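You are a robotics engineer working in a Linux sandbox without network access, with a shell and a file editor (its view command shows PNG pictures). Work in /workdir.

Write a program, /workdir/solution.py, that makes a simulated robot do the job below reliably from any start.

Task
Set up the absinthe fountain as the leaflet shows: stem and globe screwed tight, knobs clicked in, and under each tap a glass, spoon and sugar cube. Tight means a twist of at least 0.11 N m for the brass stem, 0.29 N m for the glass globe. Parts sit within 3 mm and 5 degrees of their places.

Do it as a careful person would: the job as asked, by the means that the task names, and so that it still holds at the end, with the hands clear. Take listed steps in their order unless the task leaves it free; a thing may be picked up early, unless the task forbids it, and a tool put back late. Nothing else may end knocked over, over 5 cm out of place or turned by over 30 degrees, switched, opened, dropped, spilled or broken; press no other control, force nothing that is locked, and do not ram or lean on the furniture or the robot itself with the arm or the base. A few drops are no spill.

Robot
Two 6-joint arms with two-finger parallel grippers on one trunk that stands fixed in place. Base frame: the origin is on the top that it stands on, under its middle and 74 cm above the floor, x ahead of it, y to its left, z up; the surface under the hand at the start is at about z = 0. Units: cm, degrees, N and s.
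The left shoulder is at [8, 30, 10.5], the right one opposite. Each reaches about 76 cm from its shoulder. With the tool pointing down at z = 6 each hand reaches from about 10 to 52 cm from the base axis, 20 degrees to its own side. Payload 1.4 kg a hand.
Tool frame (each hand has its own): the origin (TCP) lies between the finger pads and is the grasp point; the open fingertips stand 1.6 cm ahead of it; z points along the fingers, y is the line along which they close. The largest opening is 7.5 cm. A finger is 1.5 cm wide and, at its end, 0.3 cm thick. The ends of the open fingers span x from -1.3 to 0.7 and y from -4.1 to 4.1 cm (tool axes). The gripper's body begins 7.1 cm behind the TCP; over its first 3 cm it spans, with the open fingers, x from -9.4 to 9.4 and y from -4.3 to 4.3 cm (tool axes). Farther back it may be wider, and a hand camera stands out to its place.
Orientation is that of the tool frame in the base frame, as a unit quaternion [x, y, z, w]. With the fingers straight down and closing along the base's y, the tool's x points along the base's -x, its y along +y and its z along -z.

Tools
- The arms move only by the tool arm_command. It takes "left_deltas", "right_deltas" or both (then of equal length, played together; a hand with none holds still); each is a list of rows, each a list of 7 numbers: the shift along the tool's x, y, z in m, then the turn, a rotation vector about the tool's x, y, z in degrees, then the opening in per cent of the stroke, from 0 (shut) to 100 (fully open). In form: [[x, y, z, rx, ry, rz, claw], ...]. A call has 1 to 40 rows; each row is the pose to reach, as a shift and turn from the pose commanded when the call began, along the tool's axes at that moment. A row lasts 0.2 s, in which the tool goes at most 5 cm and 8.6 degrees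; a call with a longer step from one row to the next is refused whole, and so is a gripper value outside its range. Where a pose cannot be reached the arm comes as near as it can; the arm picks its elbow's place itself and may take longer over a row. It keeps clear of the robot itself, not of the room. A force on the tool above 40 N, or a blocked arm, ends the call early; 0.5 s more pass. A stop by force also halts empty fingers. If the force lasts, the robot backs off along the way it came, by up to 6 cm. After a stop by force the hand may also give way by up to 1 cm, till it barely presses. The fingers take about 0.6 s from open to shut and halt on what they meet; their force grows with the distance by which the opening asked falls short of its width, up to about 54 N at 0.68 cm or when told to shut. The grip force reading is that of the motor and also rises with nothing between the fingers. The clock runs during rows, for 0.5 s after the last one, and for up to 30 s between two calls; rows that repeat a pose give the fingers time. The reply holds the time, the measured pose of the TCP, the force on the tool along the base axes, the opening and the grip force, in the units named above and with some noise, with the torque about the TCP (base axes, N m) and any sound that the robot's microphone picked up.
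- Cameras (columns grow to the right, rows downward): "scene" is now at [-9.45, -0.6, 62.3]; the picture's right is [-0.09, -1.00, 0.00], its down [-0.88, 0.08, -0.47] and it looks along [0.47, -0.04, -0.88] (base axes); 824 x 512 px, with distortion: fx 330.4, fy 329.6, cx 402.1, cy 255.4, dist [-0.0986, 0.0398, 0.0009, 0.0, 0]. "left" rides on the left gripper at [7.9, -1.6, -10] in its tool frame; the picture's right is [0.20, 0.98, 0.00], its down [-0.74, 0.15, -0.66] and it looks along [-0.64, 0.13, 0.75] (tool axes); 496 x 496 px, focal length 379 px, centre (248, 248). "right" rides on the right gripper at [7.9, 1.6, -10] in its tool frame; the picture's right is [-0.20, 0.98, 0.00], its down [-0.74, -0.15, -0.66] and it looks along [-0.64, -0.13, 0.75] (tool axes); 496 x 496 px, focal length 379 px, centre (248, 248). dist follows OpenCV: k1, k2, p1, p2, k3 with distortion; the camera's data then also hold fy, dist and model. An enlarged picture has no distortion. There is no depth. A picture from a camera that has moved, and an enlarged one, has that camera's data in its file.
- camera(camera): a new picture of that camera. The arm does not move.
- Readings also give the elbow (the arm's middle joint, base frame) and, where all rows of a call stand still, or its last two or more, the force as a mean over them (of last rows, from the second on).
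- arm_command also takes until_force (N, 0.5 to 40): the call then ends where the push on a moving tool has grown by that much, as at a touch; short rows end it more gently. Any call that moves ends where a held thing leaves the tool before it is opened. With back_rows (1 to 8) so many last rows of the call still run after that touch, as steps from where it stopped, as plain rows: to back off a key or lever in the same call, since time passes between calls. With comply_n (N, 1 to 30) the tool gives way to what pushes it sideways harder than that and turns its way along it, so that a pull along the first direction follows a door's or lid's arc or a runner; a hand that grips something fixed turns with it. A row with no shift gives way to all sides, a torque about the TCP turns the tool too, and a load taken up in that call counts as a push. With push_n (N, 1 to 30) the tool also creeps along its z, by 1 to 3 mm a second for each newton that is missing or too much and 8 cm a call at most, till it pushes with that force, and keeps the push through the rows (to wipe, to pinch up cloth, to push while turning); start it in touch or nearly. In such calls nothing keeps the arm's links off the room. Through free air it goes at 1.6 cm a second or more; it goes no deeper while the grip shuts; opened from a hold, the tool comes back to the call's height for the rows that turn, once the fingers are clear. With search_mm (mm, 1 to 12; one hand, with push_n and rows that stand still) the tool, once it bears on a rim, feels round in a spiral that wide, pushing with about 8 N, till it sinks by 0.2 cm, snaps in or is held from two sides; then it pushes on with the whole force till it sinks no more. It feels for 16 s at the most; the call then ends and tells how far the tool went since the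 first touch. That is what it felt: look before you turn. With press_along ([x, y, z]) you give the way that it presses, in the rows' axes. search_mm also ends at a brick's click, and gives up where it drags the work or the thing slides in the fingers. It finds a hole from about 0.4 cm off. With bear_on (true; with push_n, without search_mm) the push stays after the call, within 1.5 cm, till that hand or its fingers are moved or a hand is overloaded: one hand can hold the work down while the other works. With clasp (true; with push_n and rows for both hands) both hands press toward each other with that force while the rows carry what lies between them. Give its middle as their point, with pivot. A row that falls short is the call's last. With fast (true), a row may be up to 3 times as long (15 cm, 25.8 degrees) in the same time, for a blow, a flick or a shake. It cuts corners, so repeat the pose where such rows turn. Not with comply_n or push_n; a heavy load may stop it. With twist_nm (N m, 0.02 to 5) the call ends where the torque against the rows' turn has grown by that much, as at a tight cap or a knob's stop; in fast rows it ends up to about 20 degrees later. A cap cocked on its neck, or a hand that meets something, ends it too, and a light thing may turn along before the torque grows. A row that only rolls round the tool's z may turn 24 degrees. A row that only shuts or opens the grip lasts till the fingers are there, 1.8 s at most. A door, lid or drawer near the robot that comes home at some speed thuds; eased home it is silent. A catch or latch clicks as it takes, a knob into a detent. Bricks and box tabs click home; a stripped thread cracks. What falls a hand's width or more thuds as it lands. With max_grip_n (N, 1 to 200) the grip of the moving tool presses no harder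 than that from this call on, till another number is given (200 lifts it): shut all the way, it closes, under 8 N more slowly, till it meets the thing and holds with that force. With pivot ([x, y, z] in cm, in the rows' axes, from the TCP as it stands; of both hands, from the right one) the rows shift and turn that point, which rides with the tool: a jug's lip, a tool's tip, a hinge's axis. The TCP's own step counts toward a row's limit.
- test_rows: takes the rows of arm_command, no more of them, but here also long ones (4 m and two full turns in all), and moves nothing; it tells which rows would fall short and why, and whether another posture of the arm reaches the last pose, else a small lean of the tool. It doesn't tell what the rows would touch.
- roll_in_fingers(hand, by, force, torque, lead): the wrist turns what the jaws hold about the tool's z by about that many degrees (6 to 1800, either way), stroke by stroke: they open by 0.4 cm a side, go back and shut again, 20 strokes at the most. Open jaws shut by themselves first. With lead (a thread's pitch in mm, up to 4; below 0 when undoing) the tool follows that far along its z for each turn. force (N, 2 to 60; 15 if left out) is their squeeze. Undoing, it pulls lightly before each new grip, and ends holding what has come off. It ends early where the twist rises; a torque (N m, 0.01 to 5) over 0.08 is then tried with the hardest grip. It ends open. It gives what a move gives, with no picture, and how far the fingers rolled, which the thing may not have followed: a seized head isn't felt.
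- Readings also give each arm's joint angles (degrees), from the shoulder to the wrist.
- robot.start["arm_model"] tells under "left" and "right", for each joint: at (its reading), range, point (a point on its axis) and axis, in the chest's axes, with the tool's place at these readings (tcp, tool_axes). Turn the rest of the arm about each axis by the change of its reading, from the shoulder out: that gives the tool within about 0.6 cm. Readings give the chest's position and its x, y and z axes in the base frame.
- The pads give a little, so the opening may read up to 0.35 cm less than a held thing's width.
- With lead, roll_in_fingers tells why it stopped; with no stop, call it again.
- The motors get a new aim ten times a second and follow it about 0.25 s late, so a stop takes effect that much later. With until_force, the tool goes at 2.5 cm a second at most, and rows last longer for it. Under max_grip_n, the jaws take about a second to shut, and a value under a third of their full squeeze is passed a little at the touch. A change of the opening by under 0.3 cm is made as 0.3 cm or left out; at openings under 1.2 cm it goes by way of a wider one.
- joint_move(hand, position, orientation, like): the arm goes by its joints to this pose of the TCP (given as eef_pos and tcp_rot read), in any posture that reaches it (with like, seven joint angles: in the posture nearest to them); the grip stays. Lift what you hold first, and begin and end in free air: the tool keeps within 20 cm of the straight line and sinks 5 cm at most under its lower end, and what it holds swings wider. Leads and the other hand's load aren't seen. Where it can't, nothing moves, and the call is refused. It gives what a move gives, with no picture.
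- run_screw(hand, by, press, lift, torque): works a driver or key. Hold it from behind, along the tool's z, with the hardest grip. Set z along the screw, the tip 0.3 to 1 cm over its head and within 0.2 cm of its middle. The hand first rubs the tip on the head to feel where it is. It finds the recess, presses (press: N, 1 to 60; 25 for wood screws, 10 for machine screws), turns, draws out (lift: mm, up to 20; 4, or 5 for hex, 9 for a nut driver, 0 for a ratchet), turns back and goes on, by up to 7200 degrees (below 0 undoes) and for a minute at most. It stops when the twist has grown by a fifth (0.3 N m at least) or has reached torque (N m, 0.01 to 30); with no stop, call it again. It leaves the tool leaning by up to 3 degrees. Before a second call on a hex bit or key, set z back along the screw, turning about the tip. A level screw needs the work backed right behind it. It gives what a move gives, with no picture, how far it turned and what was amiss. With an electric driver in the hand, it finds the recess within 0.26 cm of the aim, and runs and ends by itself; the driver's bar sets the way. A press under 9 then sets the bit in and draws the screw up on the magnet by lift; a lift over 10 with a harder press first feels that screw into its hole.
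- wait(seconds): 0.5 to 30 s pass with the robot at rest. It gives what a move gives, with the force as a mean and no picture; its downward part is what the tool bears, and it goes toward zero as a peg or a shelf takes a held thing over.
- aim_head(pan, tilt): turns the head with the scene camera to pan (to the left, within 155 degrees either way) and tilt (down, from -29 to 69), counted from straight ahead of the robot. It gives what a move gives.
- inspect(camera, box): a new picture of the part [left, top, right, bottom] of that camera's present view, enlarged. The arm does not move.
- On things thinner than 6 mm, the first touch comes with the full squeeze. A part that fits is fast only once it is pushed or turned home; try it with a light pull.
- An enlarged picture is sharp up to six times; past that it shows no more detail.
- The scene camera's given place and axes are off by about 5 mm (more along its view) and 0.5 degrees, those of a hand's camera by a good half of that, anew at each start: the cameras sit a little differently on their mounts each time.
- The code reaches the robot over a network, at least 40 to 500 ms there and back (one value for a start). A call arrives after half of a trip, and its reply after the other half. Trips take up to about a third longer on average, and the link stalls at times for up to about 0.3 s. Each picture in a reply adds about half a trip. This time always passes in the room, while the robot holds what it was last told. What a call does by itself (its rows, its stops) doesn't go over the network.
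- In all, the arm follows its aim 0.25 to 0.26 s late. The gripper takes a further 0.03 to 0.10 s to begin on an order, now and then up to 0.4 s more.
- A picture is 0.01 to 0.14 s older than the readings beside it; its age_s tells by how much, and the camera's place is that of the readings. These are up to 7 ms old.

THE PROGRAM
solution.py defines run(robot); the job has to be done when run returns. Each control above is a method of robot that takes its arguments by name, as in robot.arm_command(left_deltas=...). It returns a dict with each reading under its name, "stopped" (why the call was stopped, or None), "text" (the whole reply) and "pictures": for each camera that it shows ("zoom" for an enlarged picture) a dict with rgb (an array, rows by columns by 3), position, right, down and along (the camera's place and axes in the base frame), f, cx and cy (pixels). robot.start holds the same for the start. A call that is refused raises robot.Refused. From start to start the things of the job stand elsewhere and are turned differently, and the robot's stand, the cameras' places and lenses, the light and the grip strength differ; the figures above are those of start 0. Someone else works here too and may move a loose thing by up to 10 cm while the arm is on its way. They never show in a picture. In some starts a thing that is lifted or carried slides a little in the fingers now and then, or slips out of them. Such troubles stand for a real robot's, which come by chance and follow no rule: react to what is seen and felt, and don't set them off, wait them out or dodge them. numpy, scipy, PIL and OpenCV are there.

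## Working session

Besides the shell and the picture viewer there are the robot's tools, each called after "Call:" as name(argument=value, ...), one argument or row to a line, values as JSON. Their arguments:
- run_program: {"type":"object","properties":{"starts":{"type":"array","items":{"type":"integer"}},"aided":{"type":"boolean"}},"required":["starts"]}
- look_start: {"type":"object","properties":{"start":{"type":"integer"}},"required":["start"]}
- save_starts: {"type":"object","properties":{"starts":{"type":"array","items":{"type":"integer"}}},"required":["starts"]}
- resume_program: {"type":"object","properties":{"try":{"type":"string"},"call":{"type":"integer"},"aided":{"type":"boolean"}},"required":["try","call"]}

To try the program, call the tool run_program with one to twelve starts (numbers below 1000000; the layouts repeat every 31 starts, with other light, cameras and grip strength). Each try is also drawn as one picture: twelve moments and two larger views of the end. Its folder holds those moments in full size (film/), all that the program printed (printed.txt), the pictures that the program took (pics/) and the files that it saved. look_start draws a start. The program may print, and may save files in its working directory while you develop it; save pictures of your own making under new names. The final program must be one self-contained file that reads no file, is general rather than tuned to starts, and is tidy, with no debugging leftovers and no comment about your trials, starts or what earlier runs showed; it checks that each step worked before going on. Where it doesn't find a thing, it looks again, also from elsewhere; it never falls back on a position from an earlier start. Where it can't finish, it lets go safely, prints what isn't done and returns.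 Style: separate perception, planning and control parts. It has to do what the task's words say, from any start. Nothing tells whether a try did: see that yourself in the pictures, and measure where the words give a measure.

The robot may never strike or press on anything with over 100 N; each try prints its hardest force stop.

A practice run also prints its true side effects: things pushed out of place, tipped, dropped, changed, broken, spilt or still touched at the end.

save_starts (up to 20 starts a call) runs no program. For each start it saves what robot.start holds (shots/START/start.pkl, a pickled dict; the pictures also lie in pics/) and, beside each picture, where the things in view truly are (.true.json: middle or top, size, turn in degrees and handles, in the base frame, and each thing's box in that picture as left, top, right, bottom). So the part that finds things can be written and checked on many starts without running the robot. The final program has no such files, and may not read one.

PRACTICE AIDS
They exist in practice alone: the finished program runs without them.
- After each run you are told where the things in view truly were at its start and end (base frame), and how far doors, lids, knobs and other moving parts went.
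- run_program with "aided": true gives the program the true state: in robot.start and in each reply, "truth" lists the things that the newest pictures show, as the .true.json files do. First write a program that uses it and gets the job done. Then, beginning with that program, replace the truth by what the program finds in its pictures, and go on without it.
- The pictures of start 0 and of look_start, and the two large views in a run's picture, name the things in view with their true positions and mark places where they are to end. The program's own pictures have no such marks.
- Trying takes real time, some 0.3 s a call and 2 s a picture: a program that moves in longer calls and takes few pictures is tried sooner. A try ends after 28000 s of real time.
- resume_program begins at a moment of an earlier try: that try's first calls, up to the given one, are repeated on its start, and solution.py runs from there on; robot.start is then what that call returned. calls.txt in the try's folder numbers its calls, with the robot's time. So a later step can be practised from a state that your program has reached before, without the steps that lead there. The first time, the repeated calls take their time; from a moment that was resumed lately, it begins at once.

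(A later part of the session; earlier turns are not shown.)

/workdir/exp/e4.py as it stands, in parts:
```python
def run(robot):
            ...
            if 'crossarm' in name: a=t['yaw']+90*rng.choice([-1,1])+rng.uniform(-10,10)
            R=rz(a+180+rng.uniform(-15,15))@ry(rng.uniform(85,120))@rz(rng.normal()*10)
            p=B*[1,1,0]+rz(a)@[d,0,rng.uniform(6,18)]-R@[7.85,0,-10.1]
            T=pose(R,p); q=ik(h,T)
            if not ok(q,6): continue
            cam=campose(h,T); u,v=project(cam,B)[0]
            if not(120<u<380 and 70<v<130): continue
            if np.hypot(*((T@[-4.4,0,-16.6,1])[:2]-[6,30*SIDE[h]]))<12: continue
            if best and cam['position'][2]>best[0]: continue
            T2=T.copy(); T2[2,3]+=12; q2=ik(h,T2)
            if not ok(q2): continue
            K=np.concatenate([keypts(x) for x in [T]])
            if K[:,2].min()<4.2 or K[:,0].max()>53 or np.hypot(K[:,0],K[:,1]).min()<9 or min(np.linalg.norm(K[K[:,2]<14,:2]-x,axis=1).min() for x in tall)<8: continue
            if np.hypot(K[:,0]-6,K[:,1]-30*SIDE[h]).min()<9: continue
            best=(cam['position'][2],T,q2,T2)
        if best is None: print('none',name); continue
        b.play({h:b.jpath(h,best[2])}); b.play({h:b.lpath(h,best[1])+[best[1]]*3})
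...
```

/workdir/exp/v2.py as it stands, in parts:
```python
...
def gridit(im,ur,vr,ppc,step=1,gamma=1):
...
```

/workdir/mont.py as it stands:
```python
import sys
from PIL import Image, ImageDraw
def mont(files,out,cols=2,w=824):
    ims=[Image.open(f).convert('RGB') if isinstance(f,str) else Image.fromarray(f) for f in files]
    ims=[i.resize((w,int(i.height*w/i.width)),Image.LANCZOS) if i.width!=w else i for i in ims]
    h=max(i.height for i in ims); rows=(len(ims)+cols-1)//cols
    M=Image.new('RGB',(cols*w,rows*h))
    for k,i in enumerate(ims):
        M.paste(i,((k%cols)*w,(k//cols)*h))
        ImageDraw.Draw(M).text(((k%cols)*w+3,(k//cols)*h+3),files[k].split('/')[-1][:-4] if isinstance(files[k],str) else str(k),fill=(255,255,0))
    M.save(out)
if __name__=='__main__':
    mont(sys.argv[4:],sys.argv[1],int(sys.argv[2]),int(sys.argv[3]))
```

View /workdir/pics/a.png

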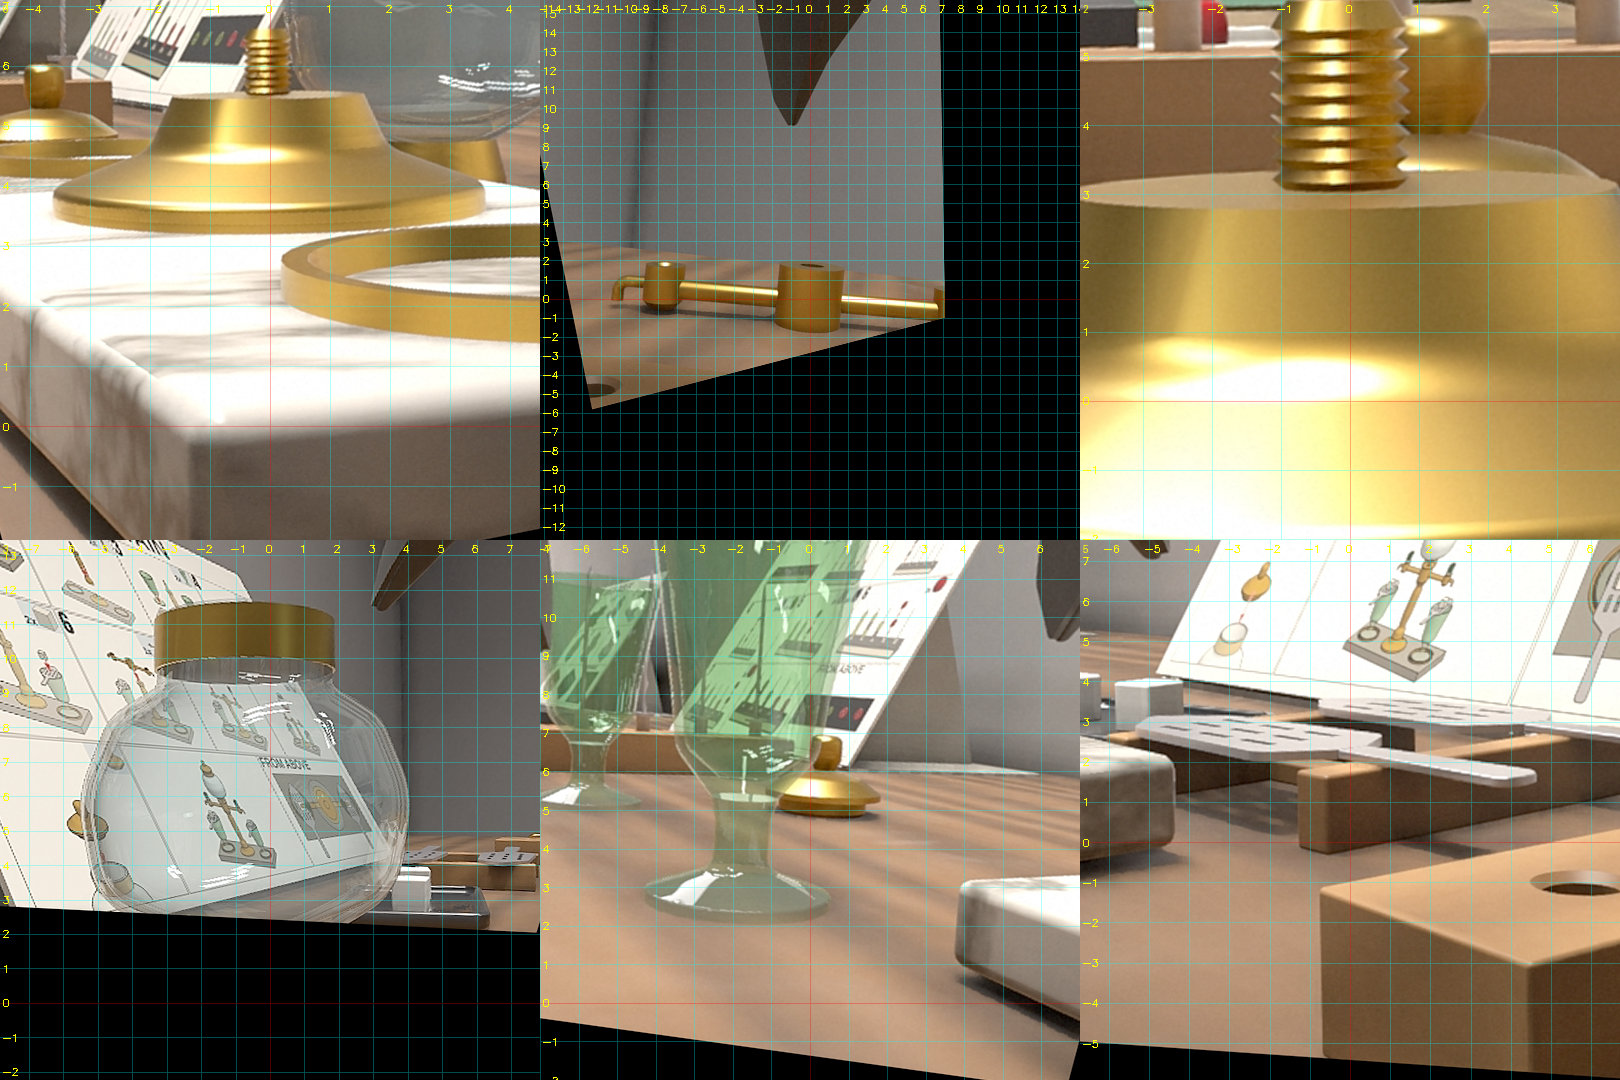

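View /workdir/pics/b.png

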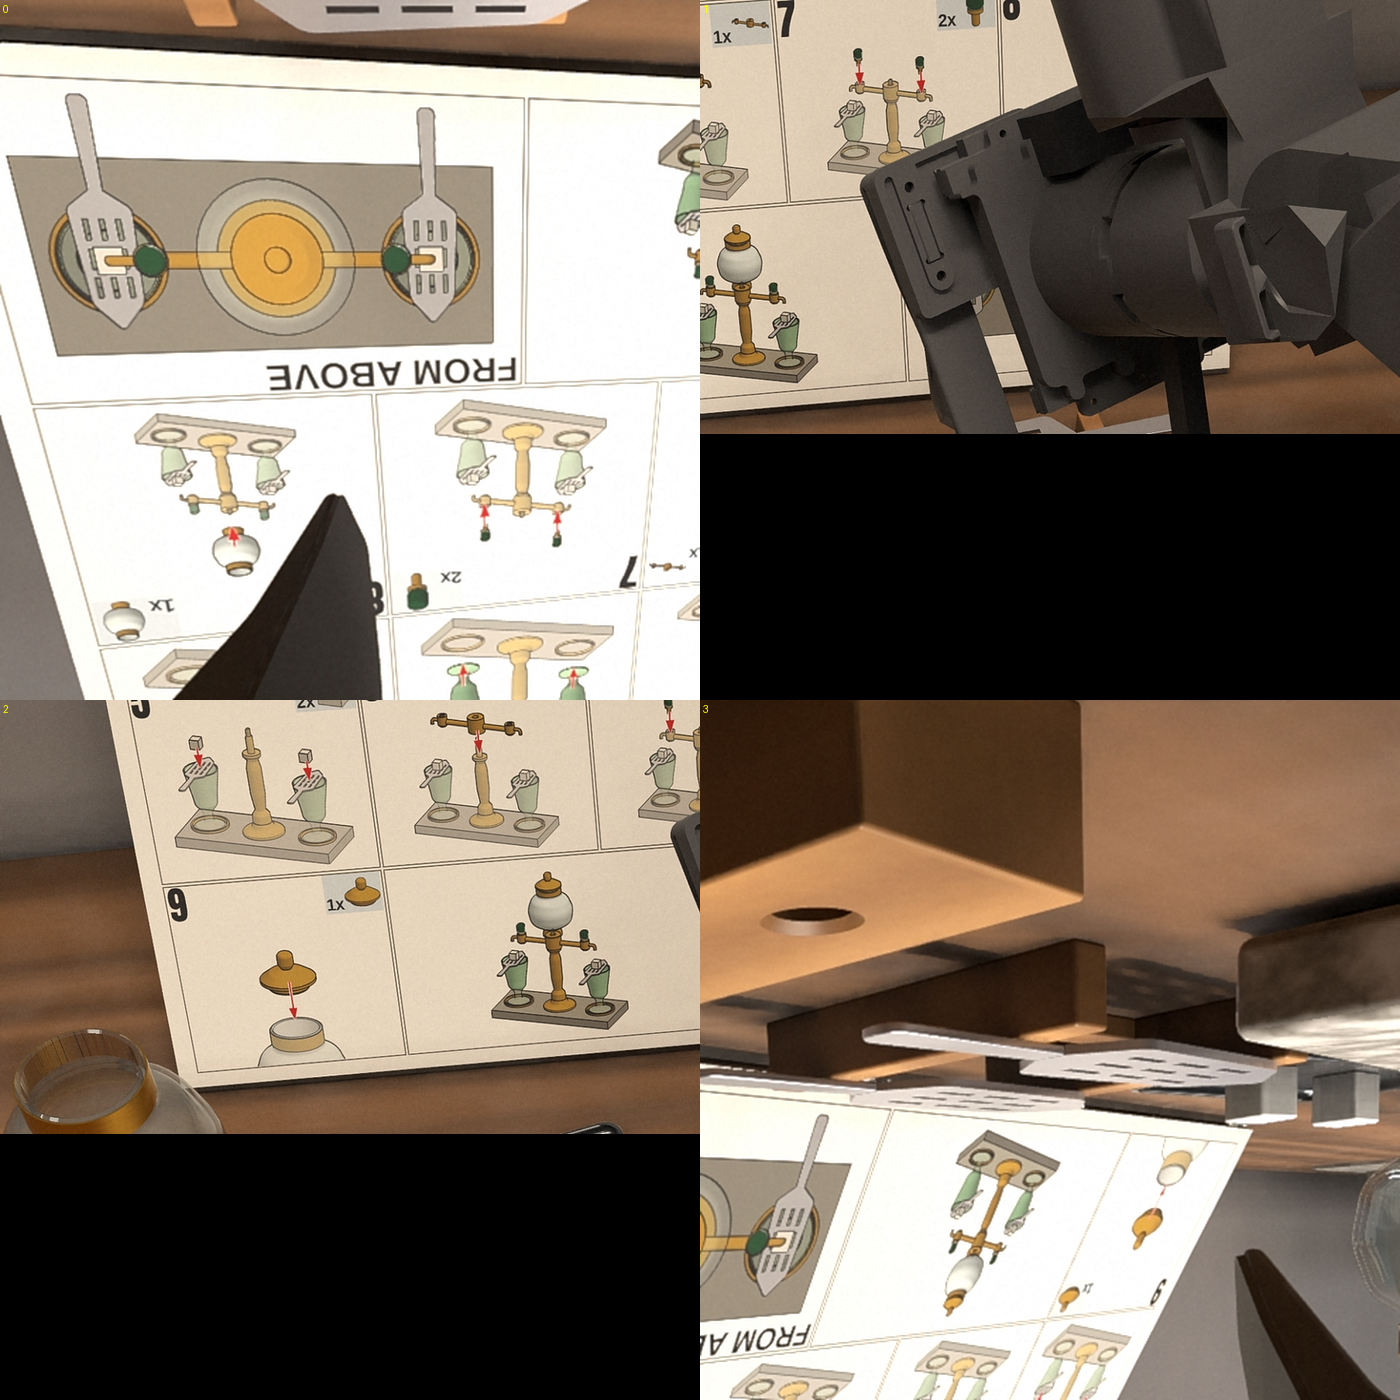

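```bash
cd /workdir; cat > exp/v5.py <<'EOF'
from v2 import *
from PIL import Image
out,lf=pickle.load(open('runs/008_start3/out.pkl','rb'))
im=lf[0]['rgb']; k=im.shape[0]/700
src=np.float32([(7,156),(493,167),(493,343),(59,356)])*k-.5
ur,vr=(-15,15),(-10,7); ppc=45
dst=np.float32([((x-ur[0])*ppc,(vr[1]-y)*ppc) for x,y in ((14,-5.75),(-14,-5.75),(-14,5.75),(14,5.75))])
w=cv2.warpPerspective(im,cv2.getPerspectiveTransform(src,dst),(30*ppc,17*ppc),flags=cv2.INTER_CUBIC)
Image.fromarray(gridit(w,ur,vr,ppc,1,1.5)).save('pics/a.png')
EOF
python3 exp/v5.py
```

```text
(no output)
```

View /workdir/pics/a.png

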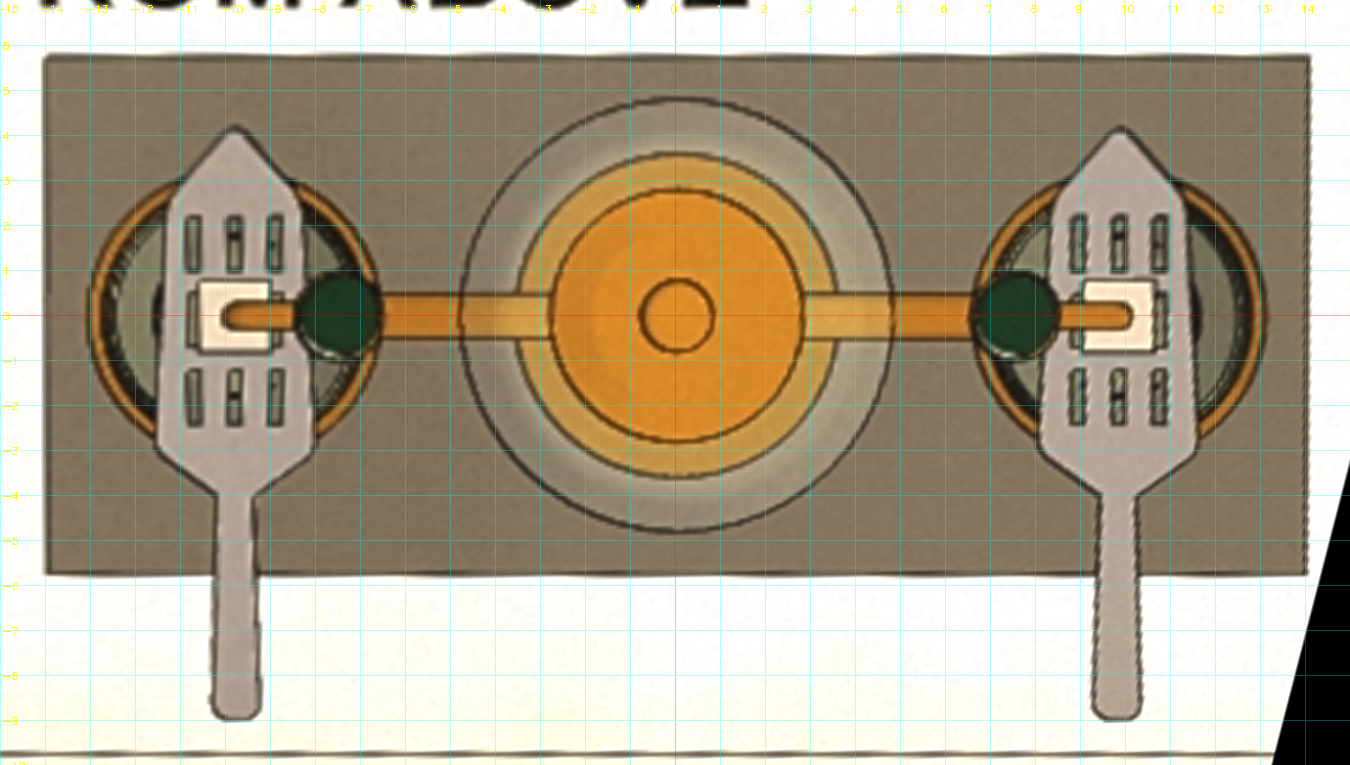

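```bash
cd /workdir; cat > src/00_head.py <<'EOF'
"""Sets up the absinthe fountain with a two-armed robot.

The file has five parts: geometry, the shapes of the things, perception (outlines of known
shapes fitted to pictures), planning (kinematics, clearance, grasps, paths) and control (moves
steered by the cameras), followed by the leaflet's steps. Units are cm, degrees and N.
"""
import itertools
import math

import cv2
import numpy as np
from scipy.spatial import ConvexHull
from scipy.spatial.transform import Rotation
EOF
cat > src/10_geometry.py <<'EOF'


# ------------------------------------------------------------------------------------------------
# Geometry
# ------------------------------------------------------------------------------------------------

UP = np.array([0.0, 0.0, 1.0])


def spin(axis, degrees):
    """4x4 turn about coordinate axis 0, 1 or 2; an array of angles gives an array of turns."""
    angle = np.radians(degrees)
    i, j = (axis + 1) % 3, (axis + 2) % 3
    T = np.zeros(np.shape(angle) + (4, 4))
    T[..., axis, axis] = T[..., 3, 3] = 1
    T[..., i, i] = T[..., j, j] = np.cos(angle)
    T[..., j, i] = np.sin(angle)
    T[..., i, j] = -np.sin(angle)
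    return T


def rot_x(degrees):
    return spin(0, degrees)


def rot_y(degrees):
    return spin(1, degrees)


def rot_z(degrees):
    return spin(2, degrees)


def shift(x, y, z):
    T = np.zeros(np.broadcast(x, y, z).shape + (4, 4)) + np.eye(4)
    T[..., 0, 3], T[..., 1, 3], T[..., 2, 3] = x, y, z
    return T


def pose_of(rotation, position):
    T = np.eye(4)
    T[:3, :3], T[:3, 3] = rotation, position
    return T


def inverse(T):
    return np.linalg.inv(T)


def apply(T, points):
    """Carries points by one pose or by a stack of poses."""
    points = np.asarray(points, float)
    if T.ndim == 2:
        return points @ T[:3, :3].T + T[:3, 3]
    return points @ np.swapaxes(T[..., :3, :3], -1, -2) + T[..., None, :3, 3]


def from_twist(twist):
    """Pose from a shift and a rotation vector in radians."""
    return pose_of(cv2.Rodrigues(np.array(twist[3:], float))[0], twist[:3])


def to_twist(T):
    return np.concatenate([T[:3, 3], Rotation.from_matrix(T[:3, :3]).as_rotvec()])


def gap(A, B):
    """Distance and angle between two poses."""
    cosine = (np.sum(A[:3, :3] * B[:3, :3]) - 1) / 2
    return norm(A[:3, 3] - B[:3, 3]), math.degrees(math.acos(min(1.0, max(-1.0, cosine))))


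def norm(v):
    return np.linalg.norm(v, axis=-1)


def unit(v):
    v = np.asarray(v, float)
    return v / np.maximum(norm(v), 1e-12)[..., None]


def wrap(degrees, period=360):
    return (degrees + period / 2) % period - period / 2


def heading(v):
    return math.degrees(math.atan2(v[1], v[0]))


def lean(T):
    """Angle between a pose's z axis and the vertical."""
    return math.degrees(math.acos(min(1.0, max(-1.0, T[2, 2]))))


def straight(A, B, step=2.0, turn=6.0):
    """Poses along the straight way from A (left out) to B."""
    twist = to_twist(inverse(A) @ B)
    count = int(max(norm(twist[:3]) / step, math.degrees(norm(twist[3:])) / turn)) + 1
    return [A @ from_twist(twist * i / count) for i in range(1, count + 1)]
EOF
cat > src/20_shapes.py <<'EOF'


# ------------------------------------------------------------------------------------------------
# Shapes
# ------------------------------------------------------------------------------------------------

# How the inside of an outline differs from what lies round it, as weights on log(R, G, B).
TINTS = {
    "none": (0.0, 0.0, 0.0),
    "brass": (0.45, 0.45, -0.9),
    "green": (-0.75, 0.85, -0.1),
    "white": (0.0, 0.35, 0.65),
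    "steel": (-0.7, 0.1, 0.9),
    "clear": (-0.8, 0.0, 0.8),
    "dark": (-0.6, -0.4, -0.1),
    "wood": (0.7, 0.4, -0.4),
}
TINT_INDEX = {name: i for i, name in enumerate(TINTS)}
TINT_TABLE = np.array(list(TINTS.values()))


class Convex:
    """A convex solid, kept as half spaces."""

    def __init__(self, points):
        hull = ConvexHull(points)
        self.corners = hull.points[hull.vertices]
        self.planes = np.unique(hull.equations.round(4), axis=0)
        self.centre = (self.corners.min(0) + self.corners.max(0)) / 2
        self.radius = norm(self.corners - self.centre).max()

    def distance(self, points):
        """Never more than the true distance; below zero inside."""
        return (points @ self.planes[:, :3].T + self.planes[:, 3]).max(-1)

    def hides(self, points, eye):
        """Which of the points lie behind this solid as seen from the eye."""
        rays = eye - points
        along = np.clip(((self.centre - points) * rays).sum(1) / (rays * rays).sum(1), 0, 1)
        hidden = norm(points + along[:, None] * rays - self.centre) < self.radius
        if hidden.any():
            height = points[hidden] @ self.planes[:, :3].T + self.planes[:, 3] + 0.03
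            rate = rays[hidden] @ self.planes[:, :3].T
            rate[np.abs(rate) < 1e-9] = 1e-9
            enter = np.where(rate < 0, -height / rate, 0).max(1)
            leave = np.where(rate > 0, -height / rate, 1).min(1)
            hidden[hidden] = np.maximum(enter, 0) < np.minimum(leave, 1)
        return hidden


def box_corners(x, y, z):
    return np.array(list(itertools.product(x, y, z)), float)


def rod(a, b, radius, far_radius=None, sides=10):
    """Corners of a many-sided rod from a to b."""
    a, b = np.array(a, float), np.array(b, float)
    axis = unit(b - a)
    u = unit(np.cross(axis, [1, 0, 0] if abs(axis[0]) < 0.9 else [0, 1, 0]))
    angle = np.arange(sides) * 2 * np.pi / sides
    ring = np.outer(np.cos(angle), u) + np.outer(np.sin(angle), np.cross(axis, u))
    return np.vstack([a + radius * ring, b + (radius if far_radius is None else far_radius) * ring])


class Shape:
    """A rigid shape: its edges, its turned surfaces and the convex solids that fill it."""

    def __init__(self, spacing=0.12):
        self.spacing = spacing
        self.edges = np.zeros((0, 14))   # point, tangent, two face normals, tint, kind
        self.lathes = []
        self.solids = []

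    def _add_edges(self, points, tangent, first, second, tint, kind):
        columns = [np.broadcast_to(c, points.shape) for c in (points, tangent, first, second)]
        tail = np.broadcast_to([TINT_INDEX[tint], kind], (len(points), 2))
        self.edges = np.vstack([self.edges, np.hstack(columns + [tail])])

    def _add_line(self, a, b, first, second, tint, kind):
        count = round(norm(b - a) / self.spacing)
        if count:
            share = (np.arange(count)[:, None] + 0.5) / count
            self._add_edges(a + share * (b - a), unit(b - a), first, second, tint, kind)

    def solid(self, points):
        self.solids.append(Convex(points))
        return self

    def lathe(self, profile, tint, at=np.eye(4), filled=True, ends=True):
        """A turned surface. The (radius, height) profile runs upward along the outside."""
        profile = np.array(profile, float)
        self.lathes.append((profile, at, TINT_INDEX[tint]))
        steps = unit(np.diff(profile, axis=0))
        normals = np.column_stack([steps[:, 1], -steps[:, 0]])
        for i in range(1, len(profile) - 1) if ends else ():
            (radius, height), before, after = profile[i], normals[i - 1], normals[i]
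            convex = before[0] * after[1] - before[1] * after[0] > 0
            sharp = before @ after < math.cos(math.radians(50))
            angle = np.linspace(0, 2 * np.pi, max(12, int(6.3 * radius / self.spacing)), False)
            out = np.column_stack([np.cos(angle), np.sin(angle), 0 * angle])
            turned = [v @ at[:3, :3].T for v in (np.cross(UP, out), before[0] * out + before[1] * UP,
                                                 after[0] * out + after[1] * UP)]
            if convex or sharp:
                self._add_edges(apply(at, radius * out + height * UP), *turned, tint,
                                convex + 2 * sharp)
        for (r0, z0), (r1, z1) in zip(profile, profile[1:]) if filled else ():
            if z1 > z0 + 0.05:
                self.solid(apply(at, rod([0, 0, z0], [0, 0, z1], max(r0, 0.01), max(r1, 0.01), 12)))
        return self

    def plate(self, outline, low, high, tint):
        """A flat piece with a counter-clockwise outline, or a slot with a clockwise one."""
        ring = np.column_stack([outline, np.zeros(len(outline))])
        sides = np.cross(unit(np.roll(ring, -1, 0) - ring), UP)
        for a, b, side, before in zip(ring, np.roll(ring, -1, 0), sides, np.roll(sides, 1, 0)):
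            self._add_line(a + high * UP, b + high * UP, side, UP, tint, 3)
            self._add_line(a + low * UP, b + low * UP, side, -UP, tint, 3)
            self._add_line(a + low * UP, a + high * UP, side, before, tint, 3)
        return self

    def block(self, points, tint):
        """The convex body round the points."""
        hull = ConvexHull(points)
        for i, (corners, others) in enumerate(zip(hull.simplices, hull.neighbors)):
            for k, j in enumerate(others):
                first, second = hull.equations[i, :3], hull.equations[j, :3]
                if j > i and first @ second < 0.9999:
                    a, b = hull.points[np.delete(corners, k)]
                    self._add_line(a, b, first, second, tint, 1 + 2 * (first @ second < 0.6))
        return self.solid(points)

    def outline(self, eye):
        """Edges as seen from the eye: points, tangents, outward ways, tints, and which are rims."""
        e = self.edges
        sight = eye - e[:, :3]
        first, second = (sight * e[:, 6:9]).sum(1) > 0, (sight * e[:, 9:12]).sum(1) > 0
        rim = (first != second) & (e[:, 13] % 2 == 1)
        keep = rim | (first & second & (e[:, 13] >= 2))
        e = e[keep]
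        rows = [np.column_stack([e[:, :6], e[:, 6:9] + e[:, 9:12], e[:, 12], rim[keep]])]
        for profile, at, tint in self.lathes:
            x, y, z = apply(inverse(at), eye)
            for a, b in zip(profile, profile[1:]):
                count = round(norm(b - a) / self.spacing)
                nr, nz = unit([b[1] - a[1], a[0] - b[0]])
                if not count or nr < 0.05:
                    continue
                cosine = (a[0] - nz / nr * (z - a[1])) / max(math.hypot(x, y), 1e-6)
                for side in (1, -1) if abs(cosine) < 1 else ():
                    angle = math.atan2(y, x) + side * math.acos(cosine)
                    plane = np.array([[math.cos(angle), math.sin(angle), 0], UP]) @ at[:3, :3].T
                    row = np.empty((count, 11))
                    share = (np.arange(count)[:, None] + 0.5) / count
                    row[:, :3] = (a + share * (b - a)) @ plane + at[:3, 3]
                    row[:, 3:] = [*(unit(b - a) @ plane), *(np.array([nr, nz]) @ plane), tint, 1]
                    rows.append(row)
        return np.vstack(rows)


def mirrored(half):
    """Counter-clockwise outline from its right half, given from the bottom up."""
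    return half + [(-x, y) for x, y in reversed(half)]


def rounded_box(x, y, z, radius):
    inner = box_corners(*[(a + radius, b - radius) for a, b in (x, y, z)])
    ways = unit([w for w in itertools.product((-1, 0, 1), repeat=3) if any(w)])
    return (inner[:, None] + radius * ways).reshape(-1, 3)


SLAB_TOP, BOSS_TOP, STUD_TOP = 2.0, 4.0, 5.1   # heights on the base
RING_X = 9.8                                   # rings, from the base's middle
STEM_COLLAR, STEM_TOP = 12.3, 16.3
HUB_HEIGHT, SOCKET_X, SOCKET_TOP = 3.0, 7.5, 2.5
KNOB_PIN = 1.4
GLASS_HEIGHT, GLOBE_HEIGHT, LID_PLUG = 10.0, 11.2, 0.6
SPOON_THICKNESS, CUBE_SIZE = 0.2, 1.6
REST_HEIGHT, DISH_FLOOR = 1.6, 0.4


def base_shape():
    shape = Shape(0.2).block(rounded_box((-14, 14), (-5.75, 5.75), (0, SLAB_TOP), 0.25), "white")
    shape.lathe([(0, 2), (3.6, 2), (3.6, 2.3), (2.0, 3.1), (1.65, BOSS_TOP), (0, BOSS_TOP)], "brass")
    shape.lathe([(0.38, BOSS_TOP), (0.38, STUD_TOP), (0, STUD_TOP)], "brass")
    for x in (-RING_X, RING_X):
        shape.lathe([(2.9, 2), (3.25, 2), (3.25, 2.5), (2.95, 2.5), (2.95, 2), (3.2, 2)], "brass",
                    shift(x, 0, 0), filled=False)
    return shape


def stem_shape():
    return Shape().lathe([(0, 0), (1.6, 0), (1.5, 1.4), (0.92, 2.35), (1.22, 5.1), (1.23, 9.7),
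                          (0.9, 11.2), (1.48, 11.75), (1.48, STEM_COLLAR), (0.58, STEM_COLLAR),
                          (0.58, 15.15), (0.38, 15.3), (0.38, STEM_TOP), (0, STEM_TOP)], "brass")


def crossarm_shape():
    shape = Shape().lathe([(0, 0), (1.6, 0), (1.6, HUB_HEIGHT), (0, HUB_HEIGHT)], "brass")
    for turn in (rot_z(0), rot_z(180)):
        socket = turn @ shift(SOCKET_X, 0, 0)
        shape.lathe([(0, 0.2), (0.6, 0.2), (1.0, 0.6), (1.0, SOCKET_TOP), (0, SOCKET_TOP)], "brass",
                    socket)
        tube = turn @ shift(0, 0, 1.5) @ rot_y(90)
        shape.lathe([(0.48, 1.6), (0.48, SOCKET_X - 1)], "brass", tube, ends=False)
        shape.lathe([(0.3, SOCKET_X + 1), (0.3, 9.5)], "brass", tube, ends=False)
        shape.lathe([(0, 0.5), (0.3, 0.5), (0.3, 1.3)], "brass", turn @ shift(RING_X, 0, 0))
    return shape


def knob_shape():
    shape = Shape(0.06)
    shape.lathe([(0, 0), (0.2, 0), (0.38, 0.25), (0.38, KNOB_PIN), (0.8, KNOB_PIN), (0.8, 1.8),
                 (0.7, 1.8)], "brass")
    return shape.lathe([(0.7, 1.8), (0.85, 2.1), (0.9, 3.1), (0.65, 3.5), (0, 3.6)], "green")


def glass_shape():
    return Shape().lathe([(0, 0), (2.5, 0), (2.5, 0.25), (0.8, 1.0), (0.72, 2.7), (1.0, 3.2),
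                          (1.75, 4.1), (2.1, 5.5), (2.5, 7.8), (2.9, GLASS_HEIGHT),
                          (0, GLASS_HEIGHT)], "green")


def globe_shape():
    shape = Shape().lathe([(0, 0), (2.2, 0), (1.9, 1.6), (1.5, 1.6)], "brass")
    shape.lathe([(1.9, 1.6), (3.3, 2.2), (4.4, 3.6), (4.8, 5.4), (4.5, 7.2), (3.6, 8.5), (2.6, 9.2),
                 (2.6, 9.7)], "clear")
    return shape.lathe([(2.5, 9.7), (2.72, 9.7), (2.72, GLOBE_HEIGHT), (0, GLOBE_HEIGHT)], "brass")


def lid_shape():
    return Shape(0.1).lathe([(0, 0), (2.2, 0), (2.25, LID_PLUG), (2.8, LID_PLUG), (2.8, 0.9),
                             (1.7, 1.7), (0.55, 2.1), (0.78, 2.6), (0.8, 3.4), (0.5, 3.8), (0, 3.8)],
                            "brass")


def spoon_shape():
    """The origin is under the middle of the slots; the tip points along y."""
    handle = [(0.3, -8.92), (0.54, -8.6), (0.4, -4.0)]
    blade = [(0.4, -4.0), (1.7, -3.1), (1.78, -2.7), (1.52, 2.4), (1.35, 2.8), (0.15, 4.17)]
    shape = Shape(0.1).plate(mirrored(handle + blade[1:]), 0, SPOON_THICKNESS, "steel")
    for x, y in itertools.product((-0.9, 0, 0.9), (-1.8, -0.1, 1.6)):
        slot = [(x - 0.13, y - 0.6), (x - 0.13, y + 0.6), (x + 0.13, y + 0.6), (x + 0.13, y - 0.6)]
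        shape.plate(slot, SPOON_THICKNESS - 0.01, SPOON_THICKNESS, "none")
    for half in (handle, blade):
        shape.solid([(x, y, z) for x, y in mirrored(half) for z in (0, SPOON_THICKNESS)])
    return shape


def cube_shape():
    return Shape(0.08).block(box_corners((-0.78, 0.78), (-0.78, 0.78), (0.02, 1.58)), "white")


SHAPES = {"base": base_shape(), "stem": stem_shape(), "crossarm": crossarm_shape(),
          "knob": knob_shape(), "glass": glass_shape(), "globe": globe_shape(), "lid": lid_shape(),
          "spoon": spoon_shape(), "cube": cube_shape()}
EOF
cat > src/30_vision.py <<'EOF'


# ------------------------------------------------------------------------------------------------
# Perception: fitting outlines to pictures
# ------------------------------------------------------------------------------------------------

class Frame:
    """A pose relative to a parent frame. With a spread (cm and degrees) a fit may change it."""

    def __init__(self, pose=np.eye(4), spread=None, parent=None):
        self.parent = parent
        self.reset(pose, spread)

    def reset(self, pose=None, spread=None):
        self.pose = self.expected = self.pose if pose is None else pose
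        self.covariance = None
        if np.ndim(spread) == 2:
            self.covariance = spread
        elif spread is not None:
            spread = np.repeat(spread, 3) if len(spread) == 2 else np.array(spread, float)
            self.covariance = np.diag(np.maximum(spread * np.repeat([1, np.pi / 180], 3), 1e-5) ** 2)
        self.posterior = self.covariance

    @property
    def world(self):
        return self.pose if self.parent is None else self.parent.world @ self.pose

    def chain(self):
        """The frames that a fit may change, from this one up."""
        above = self.parent.chain() if self.parent else []
        return above if self.covariance is None else [self] + above


class Thing:
    """A shape at a frame."""

    def __init__(self, kind, frame, shape=None):
        self.kind, self.frame, self.shape = kind, frame, shape or SHAPES[kind]

    @property
    def pose(self):
        return self.frame.world

    @property
    def position(self):
        return self.frame.world[:3, 3]

    def corners(self):
        return apply(self.pose, np.vstack([s.corners for s in self.shape.solids]))


def camera_pose(picture):
    axes = np.column_stack([picture["right"], picture["down"], picture["along"]])
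    u, _, v = np.linalg.svd(axes)
    return pose_of(u @ v, picture["position"])


class View:
    """A picture without distortion, taken from a camera frame."""

    def __init__(self, picture, frame, blockers=()):
        self.frame, self.blockers = frame, list(blockers)
        self.rgb = np.ascontiguousarray(picture["rgb"])
        self.f, self.centre = float(picture["f"]), np.array([picture["cx"], picture["cy"]], float)
        self.size = np.array(self.rgb.shape[1::-1])
        self._blurred, self._slopes = {}, {}

    def blurred(self, sigma):
        if sigma not in self._blurred:
            self._blurred[sigma] = cv2.GaussianBlur(self.rgb.astype(np.float32), (0, 0), sigma)
        return self._blurred[sigma]

    def project(self, points):
        """Pixels and depths of points."""
        local = apply(inverse(self.frame.world), points)
        depth = local[..., 2]
        return self.f * local[..., :2] / np.maximum(depth, 1e-3)[..., None] + self.centre, depth

    def pixel_rates(self, points):
        """How the pixels of points change as the points move: one 2x3 matrix a point."""
        pixels, depth = self.project(points)
        axes = self.frame.world[:3, :3].T
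        rates = self.f * axes[:2] - (pixels - self.centre)[:, :, None] * axes[2]
        return rates / np.maximum(depth, 1e-3)[:, None, None]

    def inside(self, pixels, margin=0):
        return ((pixels > margin) & (pixels < self.size - margin)).all(-1)

    def on_level(self, pixels, height):
        """Where the rays through pixels meet a level plane."""
        T = self.frame.world
        flat = (np.asarray(pixels, float) - self.centre) / self.f
        rays = np.concatenate([flat, np.ones(flat.shape[:-1] + (1,))], -1) @ T[:3, :3].T
        return T[:3, 3] + rays * (height - T[2, 3]) / np.minimum(rays[..., 2:], -1e-3)

    def sample(self, image, pixels):
        spots = (pixels - 0.5).astype(np.float32)
        return cv2.remap(image, spots[..., 0], spots[..., 1], cv2.INTER_LINEAR,
                         borderMode=cv2.BORDER_REPLICATE)

    def slopes(self, tint, sigma):
        """Gradient of a tint across the picture, squashed to lengths under one."""
        if (tint, sigma) not in self._slopes:
            weights = TINT_TABLE[tint] if tint else np.full(3, 0.33)
            level = np.log(self.blurred(1.0) + 20) @ weights.astype(np.float32)
            slope = np.dstack([cv2.Sobel(level, cv2.CV_32F, *d, scale=1 / 8) for d in ((1, 0), (0, 1))])
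            length = np.sqrt((slope * slope).sum(2, keepdims=True))
            slope *= length / (length * length + 0.022 ** 2)
            slope = cv2.GaussianBlur(slope, (0, 0), sigma) * (0.6 + 0.45 * sigma)
            self._slopes[tint, sigma] = slope / np.maximum(1, norm(slope))[..., None]
        return self._slopes[tint, sigma]

    def edge_strength(self, pixels, normals, tints, sigma):
        """How well the picture shows edges with these outward normals at these pixels."""
        strength = np.zeros(pixels.shape[:-1], np.float32)
        for tint in np.unique(tints):
            chosen = tints == tint
            slope = self.sample(self.slopes(tint, sigma), pixels[:, chosen])
            across = -(slope * normals[..., chosen, :]).sum(-1)
            lengthwise = np.abs(slope[..., 0] * normals[..., chosen, 1]
                                - slope[..., 1] * normals[..., chosen, 0])
            strength[:, chosen] = np.maximum((across if tint else 0.5 * np.abs(across))
                                             - 0.7 * lengthwise, 0)
        return strength * self.inside(pixels)


def hidden_by(things, points, eye):
    hidden = np.zeros(len(points), bool)
    for thing in things:
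        back = inverse(thing.pose)
        local, local_eye = apply(back, points), apply(back, eye)
        for solid in thing.shape.solids:
            hidden |= solid.hides(local, local_eye)
    return hidden


class Trace:
    """The visible outline of one thing in one view, and the picture's edges near it."""

    def __init__(self, view, thing, others, limit=260):
        self.view, self.thing = view, thing
        T, eye = thing.pose, view.frame.world[:3, 3]
        rows = thing.shape.outline(apply(inverse(T), eye))
        pixels, depth = view.project(apply(T, rows[:, :3]))
        whole = max(len(rows), 1)
        rows = rows[view.inside(pixels, 3) & (depth > 2)]
        share = len(rows) / whole
        rows = rows[np.linspace(0, len(rows) - 1, min(len(rows), 2 * limit)).astype(int)]
        rows = rows[~hidden_by([thing], apply(T, rows[:, :3]), eye)]
        bare = max(len(rows), 1)
        blockers = [t for t in others if t is not thing] + view.blockers
        rows = rows[~hidden_by(blockers, apply(T, rows[:, :3]), eye)]
        self.visible = share * len(rows) / bare
        rows = rows[np.linspace(0, len(rows) - 1, min(len(rows), limit)).astype(int)]
        self.local, self.rim = rows[:, :3], rows[:, 10] > 0
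        self.tints = np.where(self.rim, rows[:, 9], 0).astype(int)
        rates = view.pixel_rates(self.points())
        tangent = unit(np.einsum("nij,nj->ni", rates, rows[:, 3:6] @ T[:3, :3].T))
        outward = np.einsum("nij,nj->ni", rates, rows[:, 6:9] @ T[:3, :3].T)
        self.normals = tangent[:, ::-1] * [1, -1]
        self.normals *= np.where((self.normals * outward).sum(1) < 0, -1, 1)[:, None]
        self.scale = view.f / max(norm(self.points().mean(0) - eye), 1) if len(rows) else 1
        self.noise = math.hypot(0.55, 0.018 * self.scale)
        self.support = 0.0

    def __len__(self):
        return len(self.local)

    def points(self):
        return apply(self.thing.pose, self.local)

    def find_edges(self, reach):
        """Notes the four best edges along each normal, within so many pixels."""
        step = max(1.0, reach / 24)
        offsets = np.arange(-math.ceil(reach / step) - 3, math.ceil(reach / step) + 4) * step
        self.anchors = self.view.project(self.points())[0]
        line = self.anchors[:, None] + offsets[:, None] * self.normals[:, None]
        image = self.view.blurred(0.7 if step < 1.5 else 1.5)
        side = (self.normals[:, ::-1] * [1, -1])[:, None] * step
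        colours = sum(self.view.sample(image, line + k * side) for k in (-2.5, -1, 1, 2.5)) / 4
        change = (colours[:, :-2] - colours[:, 2:]) / (cv2.blur(colours, (9, 1))[:, 1:-1] + 20)
        light = change.mean(2, keepdims=True)
        strength = np.sqrt((0.55 * light[..., 0]) ** 2 + ((change - light) ** 2).sum(2))
        tinted = (change * TINT_TABLE[self.tints][:, None]).sum(2)
        strength = strength + 0.8 * np.maximum(tinted, 0)
        a, b, c = strength[:, :-2], strength[:, 1:-1], strength[:, 2:]
        fitting = np.clip(0.45 + 1.6 * tinted[:, 1:-1] / (b + 1e-6), 0.15, 1)
        quality = ((b > a) & (b >= c)) * b * b / (b * b + 0.06 ** 2) * fitting
        quality *= self.view.inside(line[:, 2:-2], 1) * np.sqrt(b / (b.max(1, keepdims=True) + 1e-6))
        where = offsets[2:-2] + step * 0.5 * (a - c) / np.minimum(a - 2 * b + c, -1e-6)
        best = np.argsort(-quality, axis=1)[:, :4]
        self.offsets = np.take_along_axis(where, best, 1)
        self.quality = np.take_along_axis(quality, best, 1)

    def misses(self, width):
        """Distance from each outline point to its edge, and the trust in that edge."""
        moved = ((self.view.project(self.points())[0] - self.anchors) * self.normals).sum(1)
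        miss = self.offsets - moved[:, None]
        likely = self.quality * np.exp(-0.5 * (miss / width) ** 2)
        total = likely.sum(1)
        return (likely * miss).sum(1) / (total + 1e-9), total / (total + 0.12)


class Fit:
    """Moves the free frames of views and things until the outlines lie on the pictures' edges.

    The pairs of view and thing are taken in turn, each searched for only as far as the earlier
    ones leave it uncertain. A pair whose outline the picture does not bear out is left out.
    """

    def __init__(self, pairs, others=(), least_support=0.45):
        self.others = list({id(t): t for t in list(others) + [t for _, t in pairs]}.values())
        frames = [f for view, thing in pairs for f in view.frame.chain() + thing.frame.chain()]
        self.frames = list({id(f): f for f in frames}.values())
        self.prior = np.zeros((6 * len(self.frames),) * 2)
        for i, frame in enumerate(self.frames):
            self.prior[6 * i:6 * i + 6, 6 * i:6 * i + 6] = np.linalg.inv(frame.covariance)
        self.covariance = np.linalg.inv(self.prior)
        self.traces = []
        self.random = np.random.default_rng(0)
        for view, thing in pairs:
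            self._take_up(view, thing, least_support)
        self.traces = [Trace(t.view, t.thing, self.others) for t in self.traces]
        self.traces = [t for t in self.traces if len(t) >= 12]
        for trace in self.traces:
            trace.find_edges(4 * trace.noise + 2)
        self._settle(self.traces, (1.6, 1.3, 1.1, 1.1))
        for i, frame in enumerate(self.frames):
            frame.posterior = self.covariance[6 * i:6 * i + 6, 6 * i:6 * i + 6]

    def support(self, thing, view=None):
        """The best share of a thing's outline that a picture bore out."""
        return max([t.support for t in self.traces if t.thing is thing and view in (None, t.view)],
                   default=0.0)

    def _rates(self, trace):
        """How the outline's pixels change with each free frame."""
        points = trace.points()
        pixel = trace.view.pixel_rates(points)
        rates = np.zeros((len(points), 2, 6 * len(self.frames)))
        for sign, owner in ((1, trace.thing.frame), (-1, trace.view.frame)):
            for frame in owner.chain():
                T, i = frame.world, 6 * self.frames.index(frame)
                rates[:, :, i:i + 3] += sign * pixel @ T[:3, :3]
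                rates[:, :, i + 3:i + 6] += sign * np.cross((points - T[:3, 3])[:, None], pixel) @ T[:3, :3]
        return rates

    def _move(self, step):
        for i, frame in enumerate(self.frames):
            frame.pose = frame.pose @ from_twist(step[6 * i:6 * i + 6])

    def _search(self, trace):
        """Tries many poses within the present uncertainty and moves to the best one."""
        pick = np.linspace(0, len(trace) - 1, min(len(trace), 110)).astype(int)
        root = np.linalg.cholesky(self.covariance + 1e-12 * np.eye(len(self.covariance)))
        rates = self._rates(trace)[pick] @ root / math.sqrt(len(pick))
        _, sizes, ways = np.linalg.svd(rates.reshape(-1, len(root)), full_matrices=False)
        used = sizes > 0.8
        if not used.any() or sizes[0] < 1.5 * trace.noise:
            return
        sizes, ways = sizes[used], ways[used]
        moves = (rates @ ways.T * math.sqrt(len(pick))).reshape(-1, len(sizes)).T
        pixels = trace.view.project(trace.points()[pick])[0]
        best, width = np.zeros((1, len(sizes))), np.full(len(sizes), 1.25)
        sigmas = [s for s in (12, 6, 3, 1.5) if s < max(sizes[0] / 2, 2)]
        for sigma in sigmas + sigmas[-1:]:
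            count = 1500 if len(best) == 1 and sizes[0] > 6 else 600
            trials = best[np.arange(count) % len(best)]
            trials[len(best):] += width * self.random.normal(size=trials[len(best):].shape)
            spots = pixels + (trials @ moves).reshape(count, -1, 2)
            score = trace.view.edge_strength(spots, trace.normals[pick], trace.tints[pick], sigma)
            score = score.mean(1) - 0.006 * (trials * trials).sum(1)
            best, width = trials[np.argsort(-score)[:12]], np.minimum(0.8 * sigma / sizes, 0.6)
        self._move(root @ ways.T @ best[0])

    def _settle(self, traces, widths):
        """Least-squares steps with edges trusted within these multiples of their noise."""
        for width in widths:
            matrix = self.prior.copy()
            drift = [to_twist(inverse(f.expected) @ f.pose) for f in self.frames]
            pull = -self.prior @ np.concatenate(drift or [[]])
            for trace in traces:
                miss, trust = trace.misses(trace.noise * (width if trace is traces[-1] else min(width, 2)))
                trace.support = float(trust[trace.rim].mean()) if trace.rim.any() else 0.0
                rates = (self._rates(trace) * trace.normals[:, :, None]).sum(1)
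                weight = trust * min(1, 40 / len(trace)) / trace.noise ** 2
                matrix += rates.T @ (weight[:, None] * rates)
                pull += rates.T @ (weight * miss)
            self.covariance = np.linalg.inv(matrix)
            self._move(self.covariance @ pull)

    def _take_up(self, view, thing, least_support):
        before, covariance = [f.pose for f in self.frames], self.covariance
        trace = Trace(view, thing, self.others)
        if len(trace) >= 12:
            self._search(trace)
        for widths in ((5, 3.5, 2.5, 2), (2.5, 1.8, 1.4, 1.2, 1.2)):
            trace = Trace(view, thing, self.others)
            if len(trace) < 12:
                break
            trace.find_edges(2.5 * widths[0] * trace.noise)
            self._settle(self.traces + [trace], widths)
        if len(trace) >= 12 and trace.support >= least_support:
            self.traces.append(trace)
        else:
            self.covariance = covariance
            for frame, pose in zip(self.frames, before):
                frame.pose = pose
EOF
cat > dev.py <<'EOF'
"""development helpers: load the sources into one namespace"""
import glob, pickle, time, os, sys
import numpy as np
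np.set_printoptions(precision=2,suppress=True,linewidth=200)
for _f in sorted(glob.glob('/workdir/src/[0-9]*.py')):
    exec(compile(open(_f).read(),_f,'exec'),globals())
from PIL import Image
from mont import mont
KIND={'marble base':'base','brass stem':'stem','brass crossarm':'crossarm','green tap knob':'knob','absinthe glass':'glass','glass globe':'globe','brass lid':'lid','slotted spoon':'spoon','sugar cube':'cube'}
def draw(view,things,others=(),scale=1,color=None):
    im=cv2.resize(view.rgb,None,fx=scale,fy=scale,interpolation=cv2.INTER_CUBIC)
    for th in things:
        t=Trace(view,th,list(others)+list(things),400)
        if not len(t): continue
        for p,r in zip(view.project(t.points())[0]*scale-.5,t.rim):
            cv2.circle(im,(int(p[0]*16),int(p[1]*16)),12,color or ((0,255,255) if r else (255,0,255)),-1,cv2.LINE_AA,4)
    return im
def true_pose(t):
    k=KIND[t['name']]; c=np.array(t['centre'],float)
    if k in('stem','knob'): return None
    T=shift(c[0],c[1],c[2]-t['size'][2]/2 if t['foot_top_z'][0]>.2 else 0)@rot_z(t['yaw'])
    return T@shift(0,2.38,0) if k=='spoon' else T
EOF
cat > exp/f1.py <<'EOF'
from dev import *
truth,scene,heads,out=pickle.load(open('runs/006_start3/out.pkl','rb'))
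B=true_pose(truth[0]); base=Thing('base',Frame(B))
ims=[]
for z in scene[1:2]:
    v=View(z,Frame(camera_pose(z),(.6,.6))); t=time.time(); f=Fit([(v,base)]); print(f.support(base),time.time()-t,to_twist(inverse(v.frame.expected)@v.frame.pose))
    ims.append(draw(v,[base]))
for h,T,q,cmd,z,k in out[:12]:
    tool=Frame(T,(.7,3)); v=View(z,Frame(inverse(T)@camera_pose(z),None,tool)); t=time.time(); f=Fit([(v,base)],least_support=0)
    e=to_twist(inverse(T)@tool.pose); print(h,round(f.support(base),2),round(time.time()-t,2),e[:3],np.degrees(e[3:]),q)
    ims.append(draw(v,[base]))
mont(ims[:8],'pics/a.png',4,400)
EOF
python3 exp/f1.py
```

```text
0.6404341444414492 0.3446784019470215 [-0.01  0.14 -0.81  0.01 -0.    0.  ]
left 0.76 0.21 [ 0.99 -1.09 -0.29] [-0.26  0.48  0.52] [-60.7  -8.4  95.   68.6  -4.4 -16.5]
left 0.74 0.2 [ 0.76 -0.86 -0.6 ] [0.8  0.66 0.74] [-54.6 -11.6 109.3  46.   -5.    9.4]
left 0.74 0.19 [ 0.89 -0.12 -0.25] [-0.06  0.81  0.67] [-47.4   7.1  95.1  46.2   5.  -65.6]
left 0.8 0.23 [ 0.12 -0.52 -0.33] [ 0.49 -0.44  0.95] [-47.5 -16.7 106.8  49.4  -0.3  84.5]
left 0.77 0.18 [ 0.58 -0.64 -0.3 ] [0.38 0.62 0.34] [-48.2  11.1  71.8  80.6   4.1  -5.2]
left 0.74 0.17 [ 0.72 -1.08 -0.76] [0.28 0.81 0.46] [-59.1 -19.9 105.9  66.7 -10.8   5. ]
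left 0.74 0.18 [ 0.43 -0.65 -0.44] [-0.31 -0.34  0.71] [-29.4   5.8  93.4  64.   22.5  85.4]
left 0.8 0.18 [ 0.21 -0.59 -0.84] [ 1.05  0.37 -0.24] [-41.5  -3.8  89.4  81.3  18.7  48.7]
left 0.71 0.17 [ 1.22 -0.66 -0.44] [-0.11  0.37  0.25] [-54.9  -5.7 103.1  63.5  -6.5 -29.6]
left 0.74 0.17 [ 0.38 -0.74 -0.62] [ 0.69 -0.1   0.49] [-40.3 -32.2 124.1  58.3  13.9  55.2]
left 0.82 0.21 [ 0.28 -0.55 -0.58] [1.01 0.45 0.21] [-35.    2.2  83.8  76.1  19.4  35.2]
left 0.77 0.19 [ 0.61 -0.62 -0.25] [ 0.36 -0.59  0.66] [-32.6   5.5  92.9  61.4  35.6  55.8]
```

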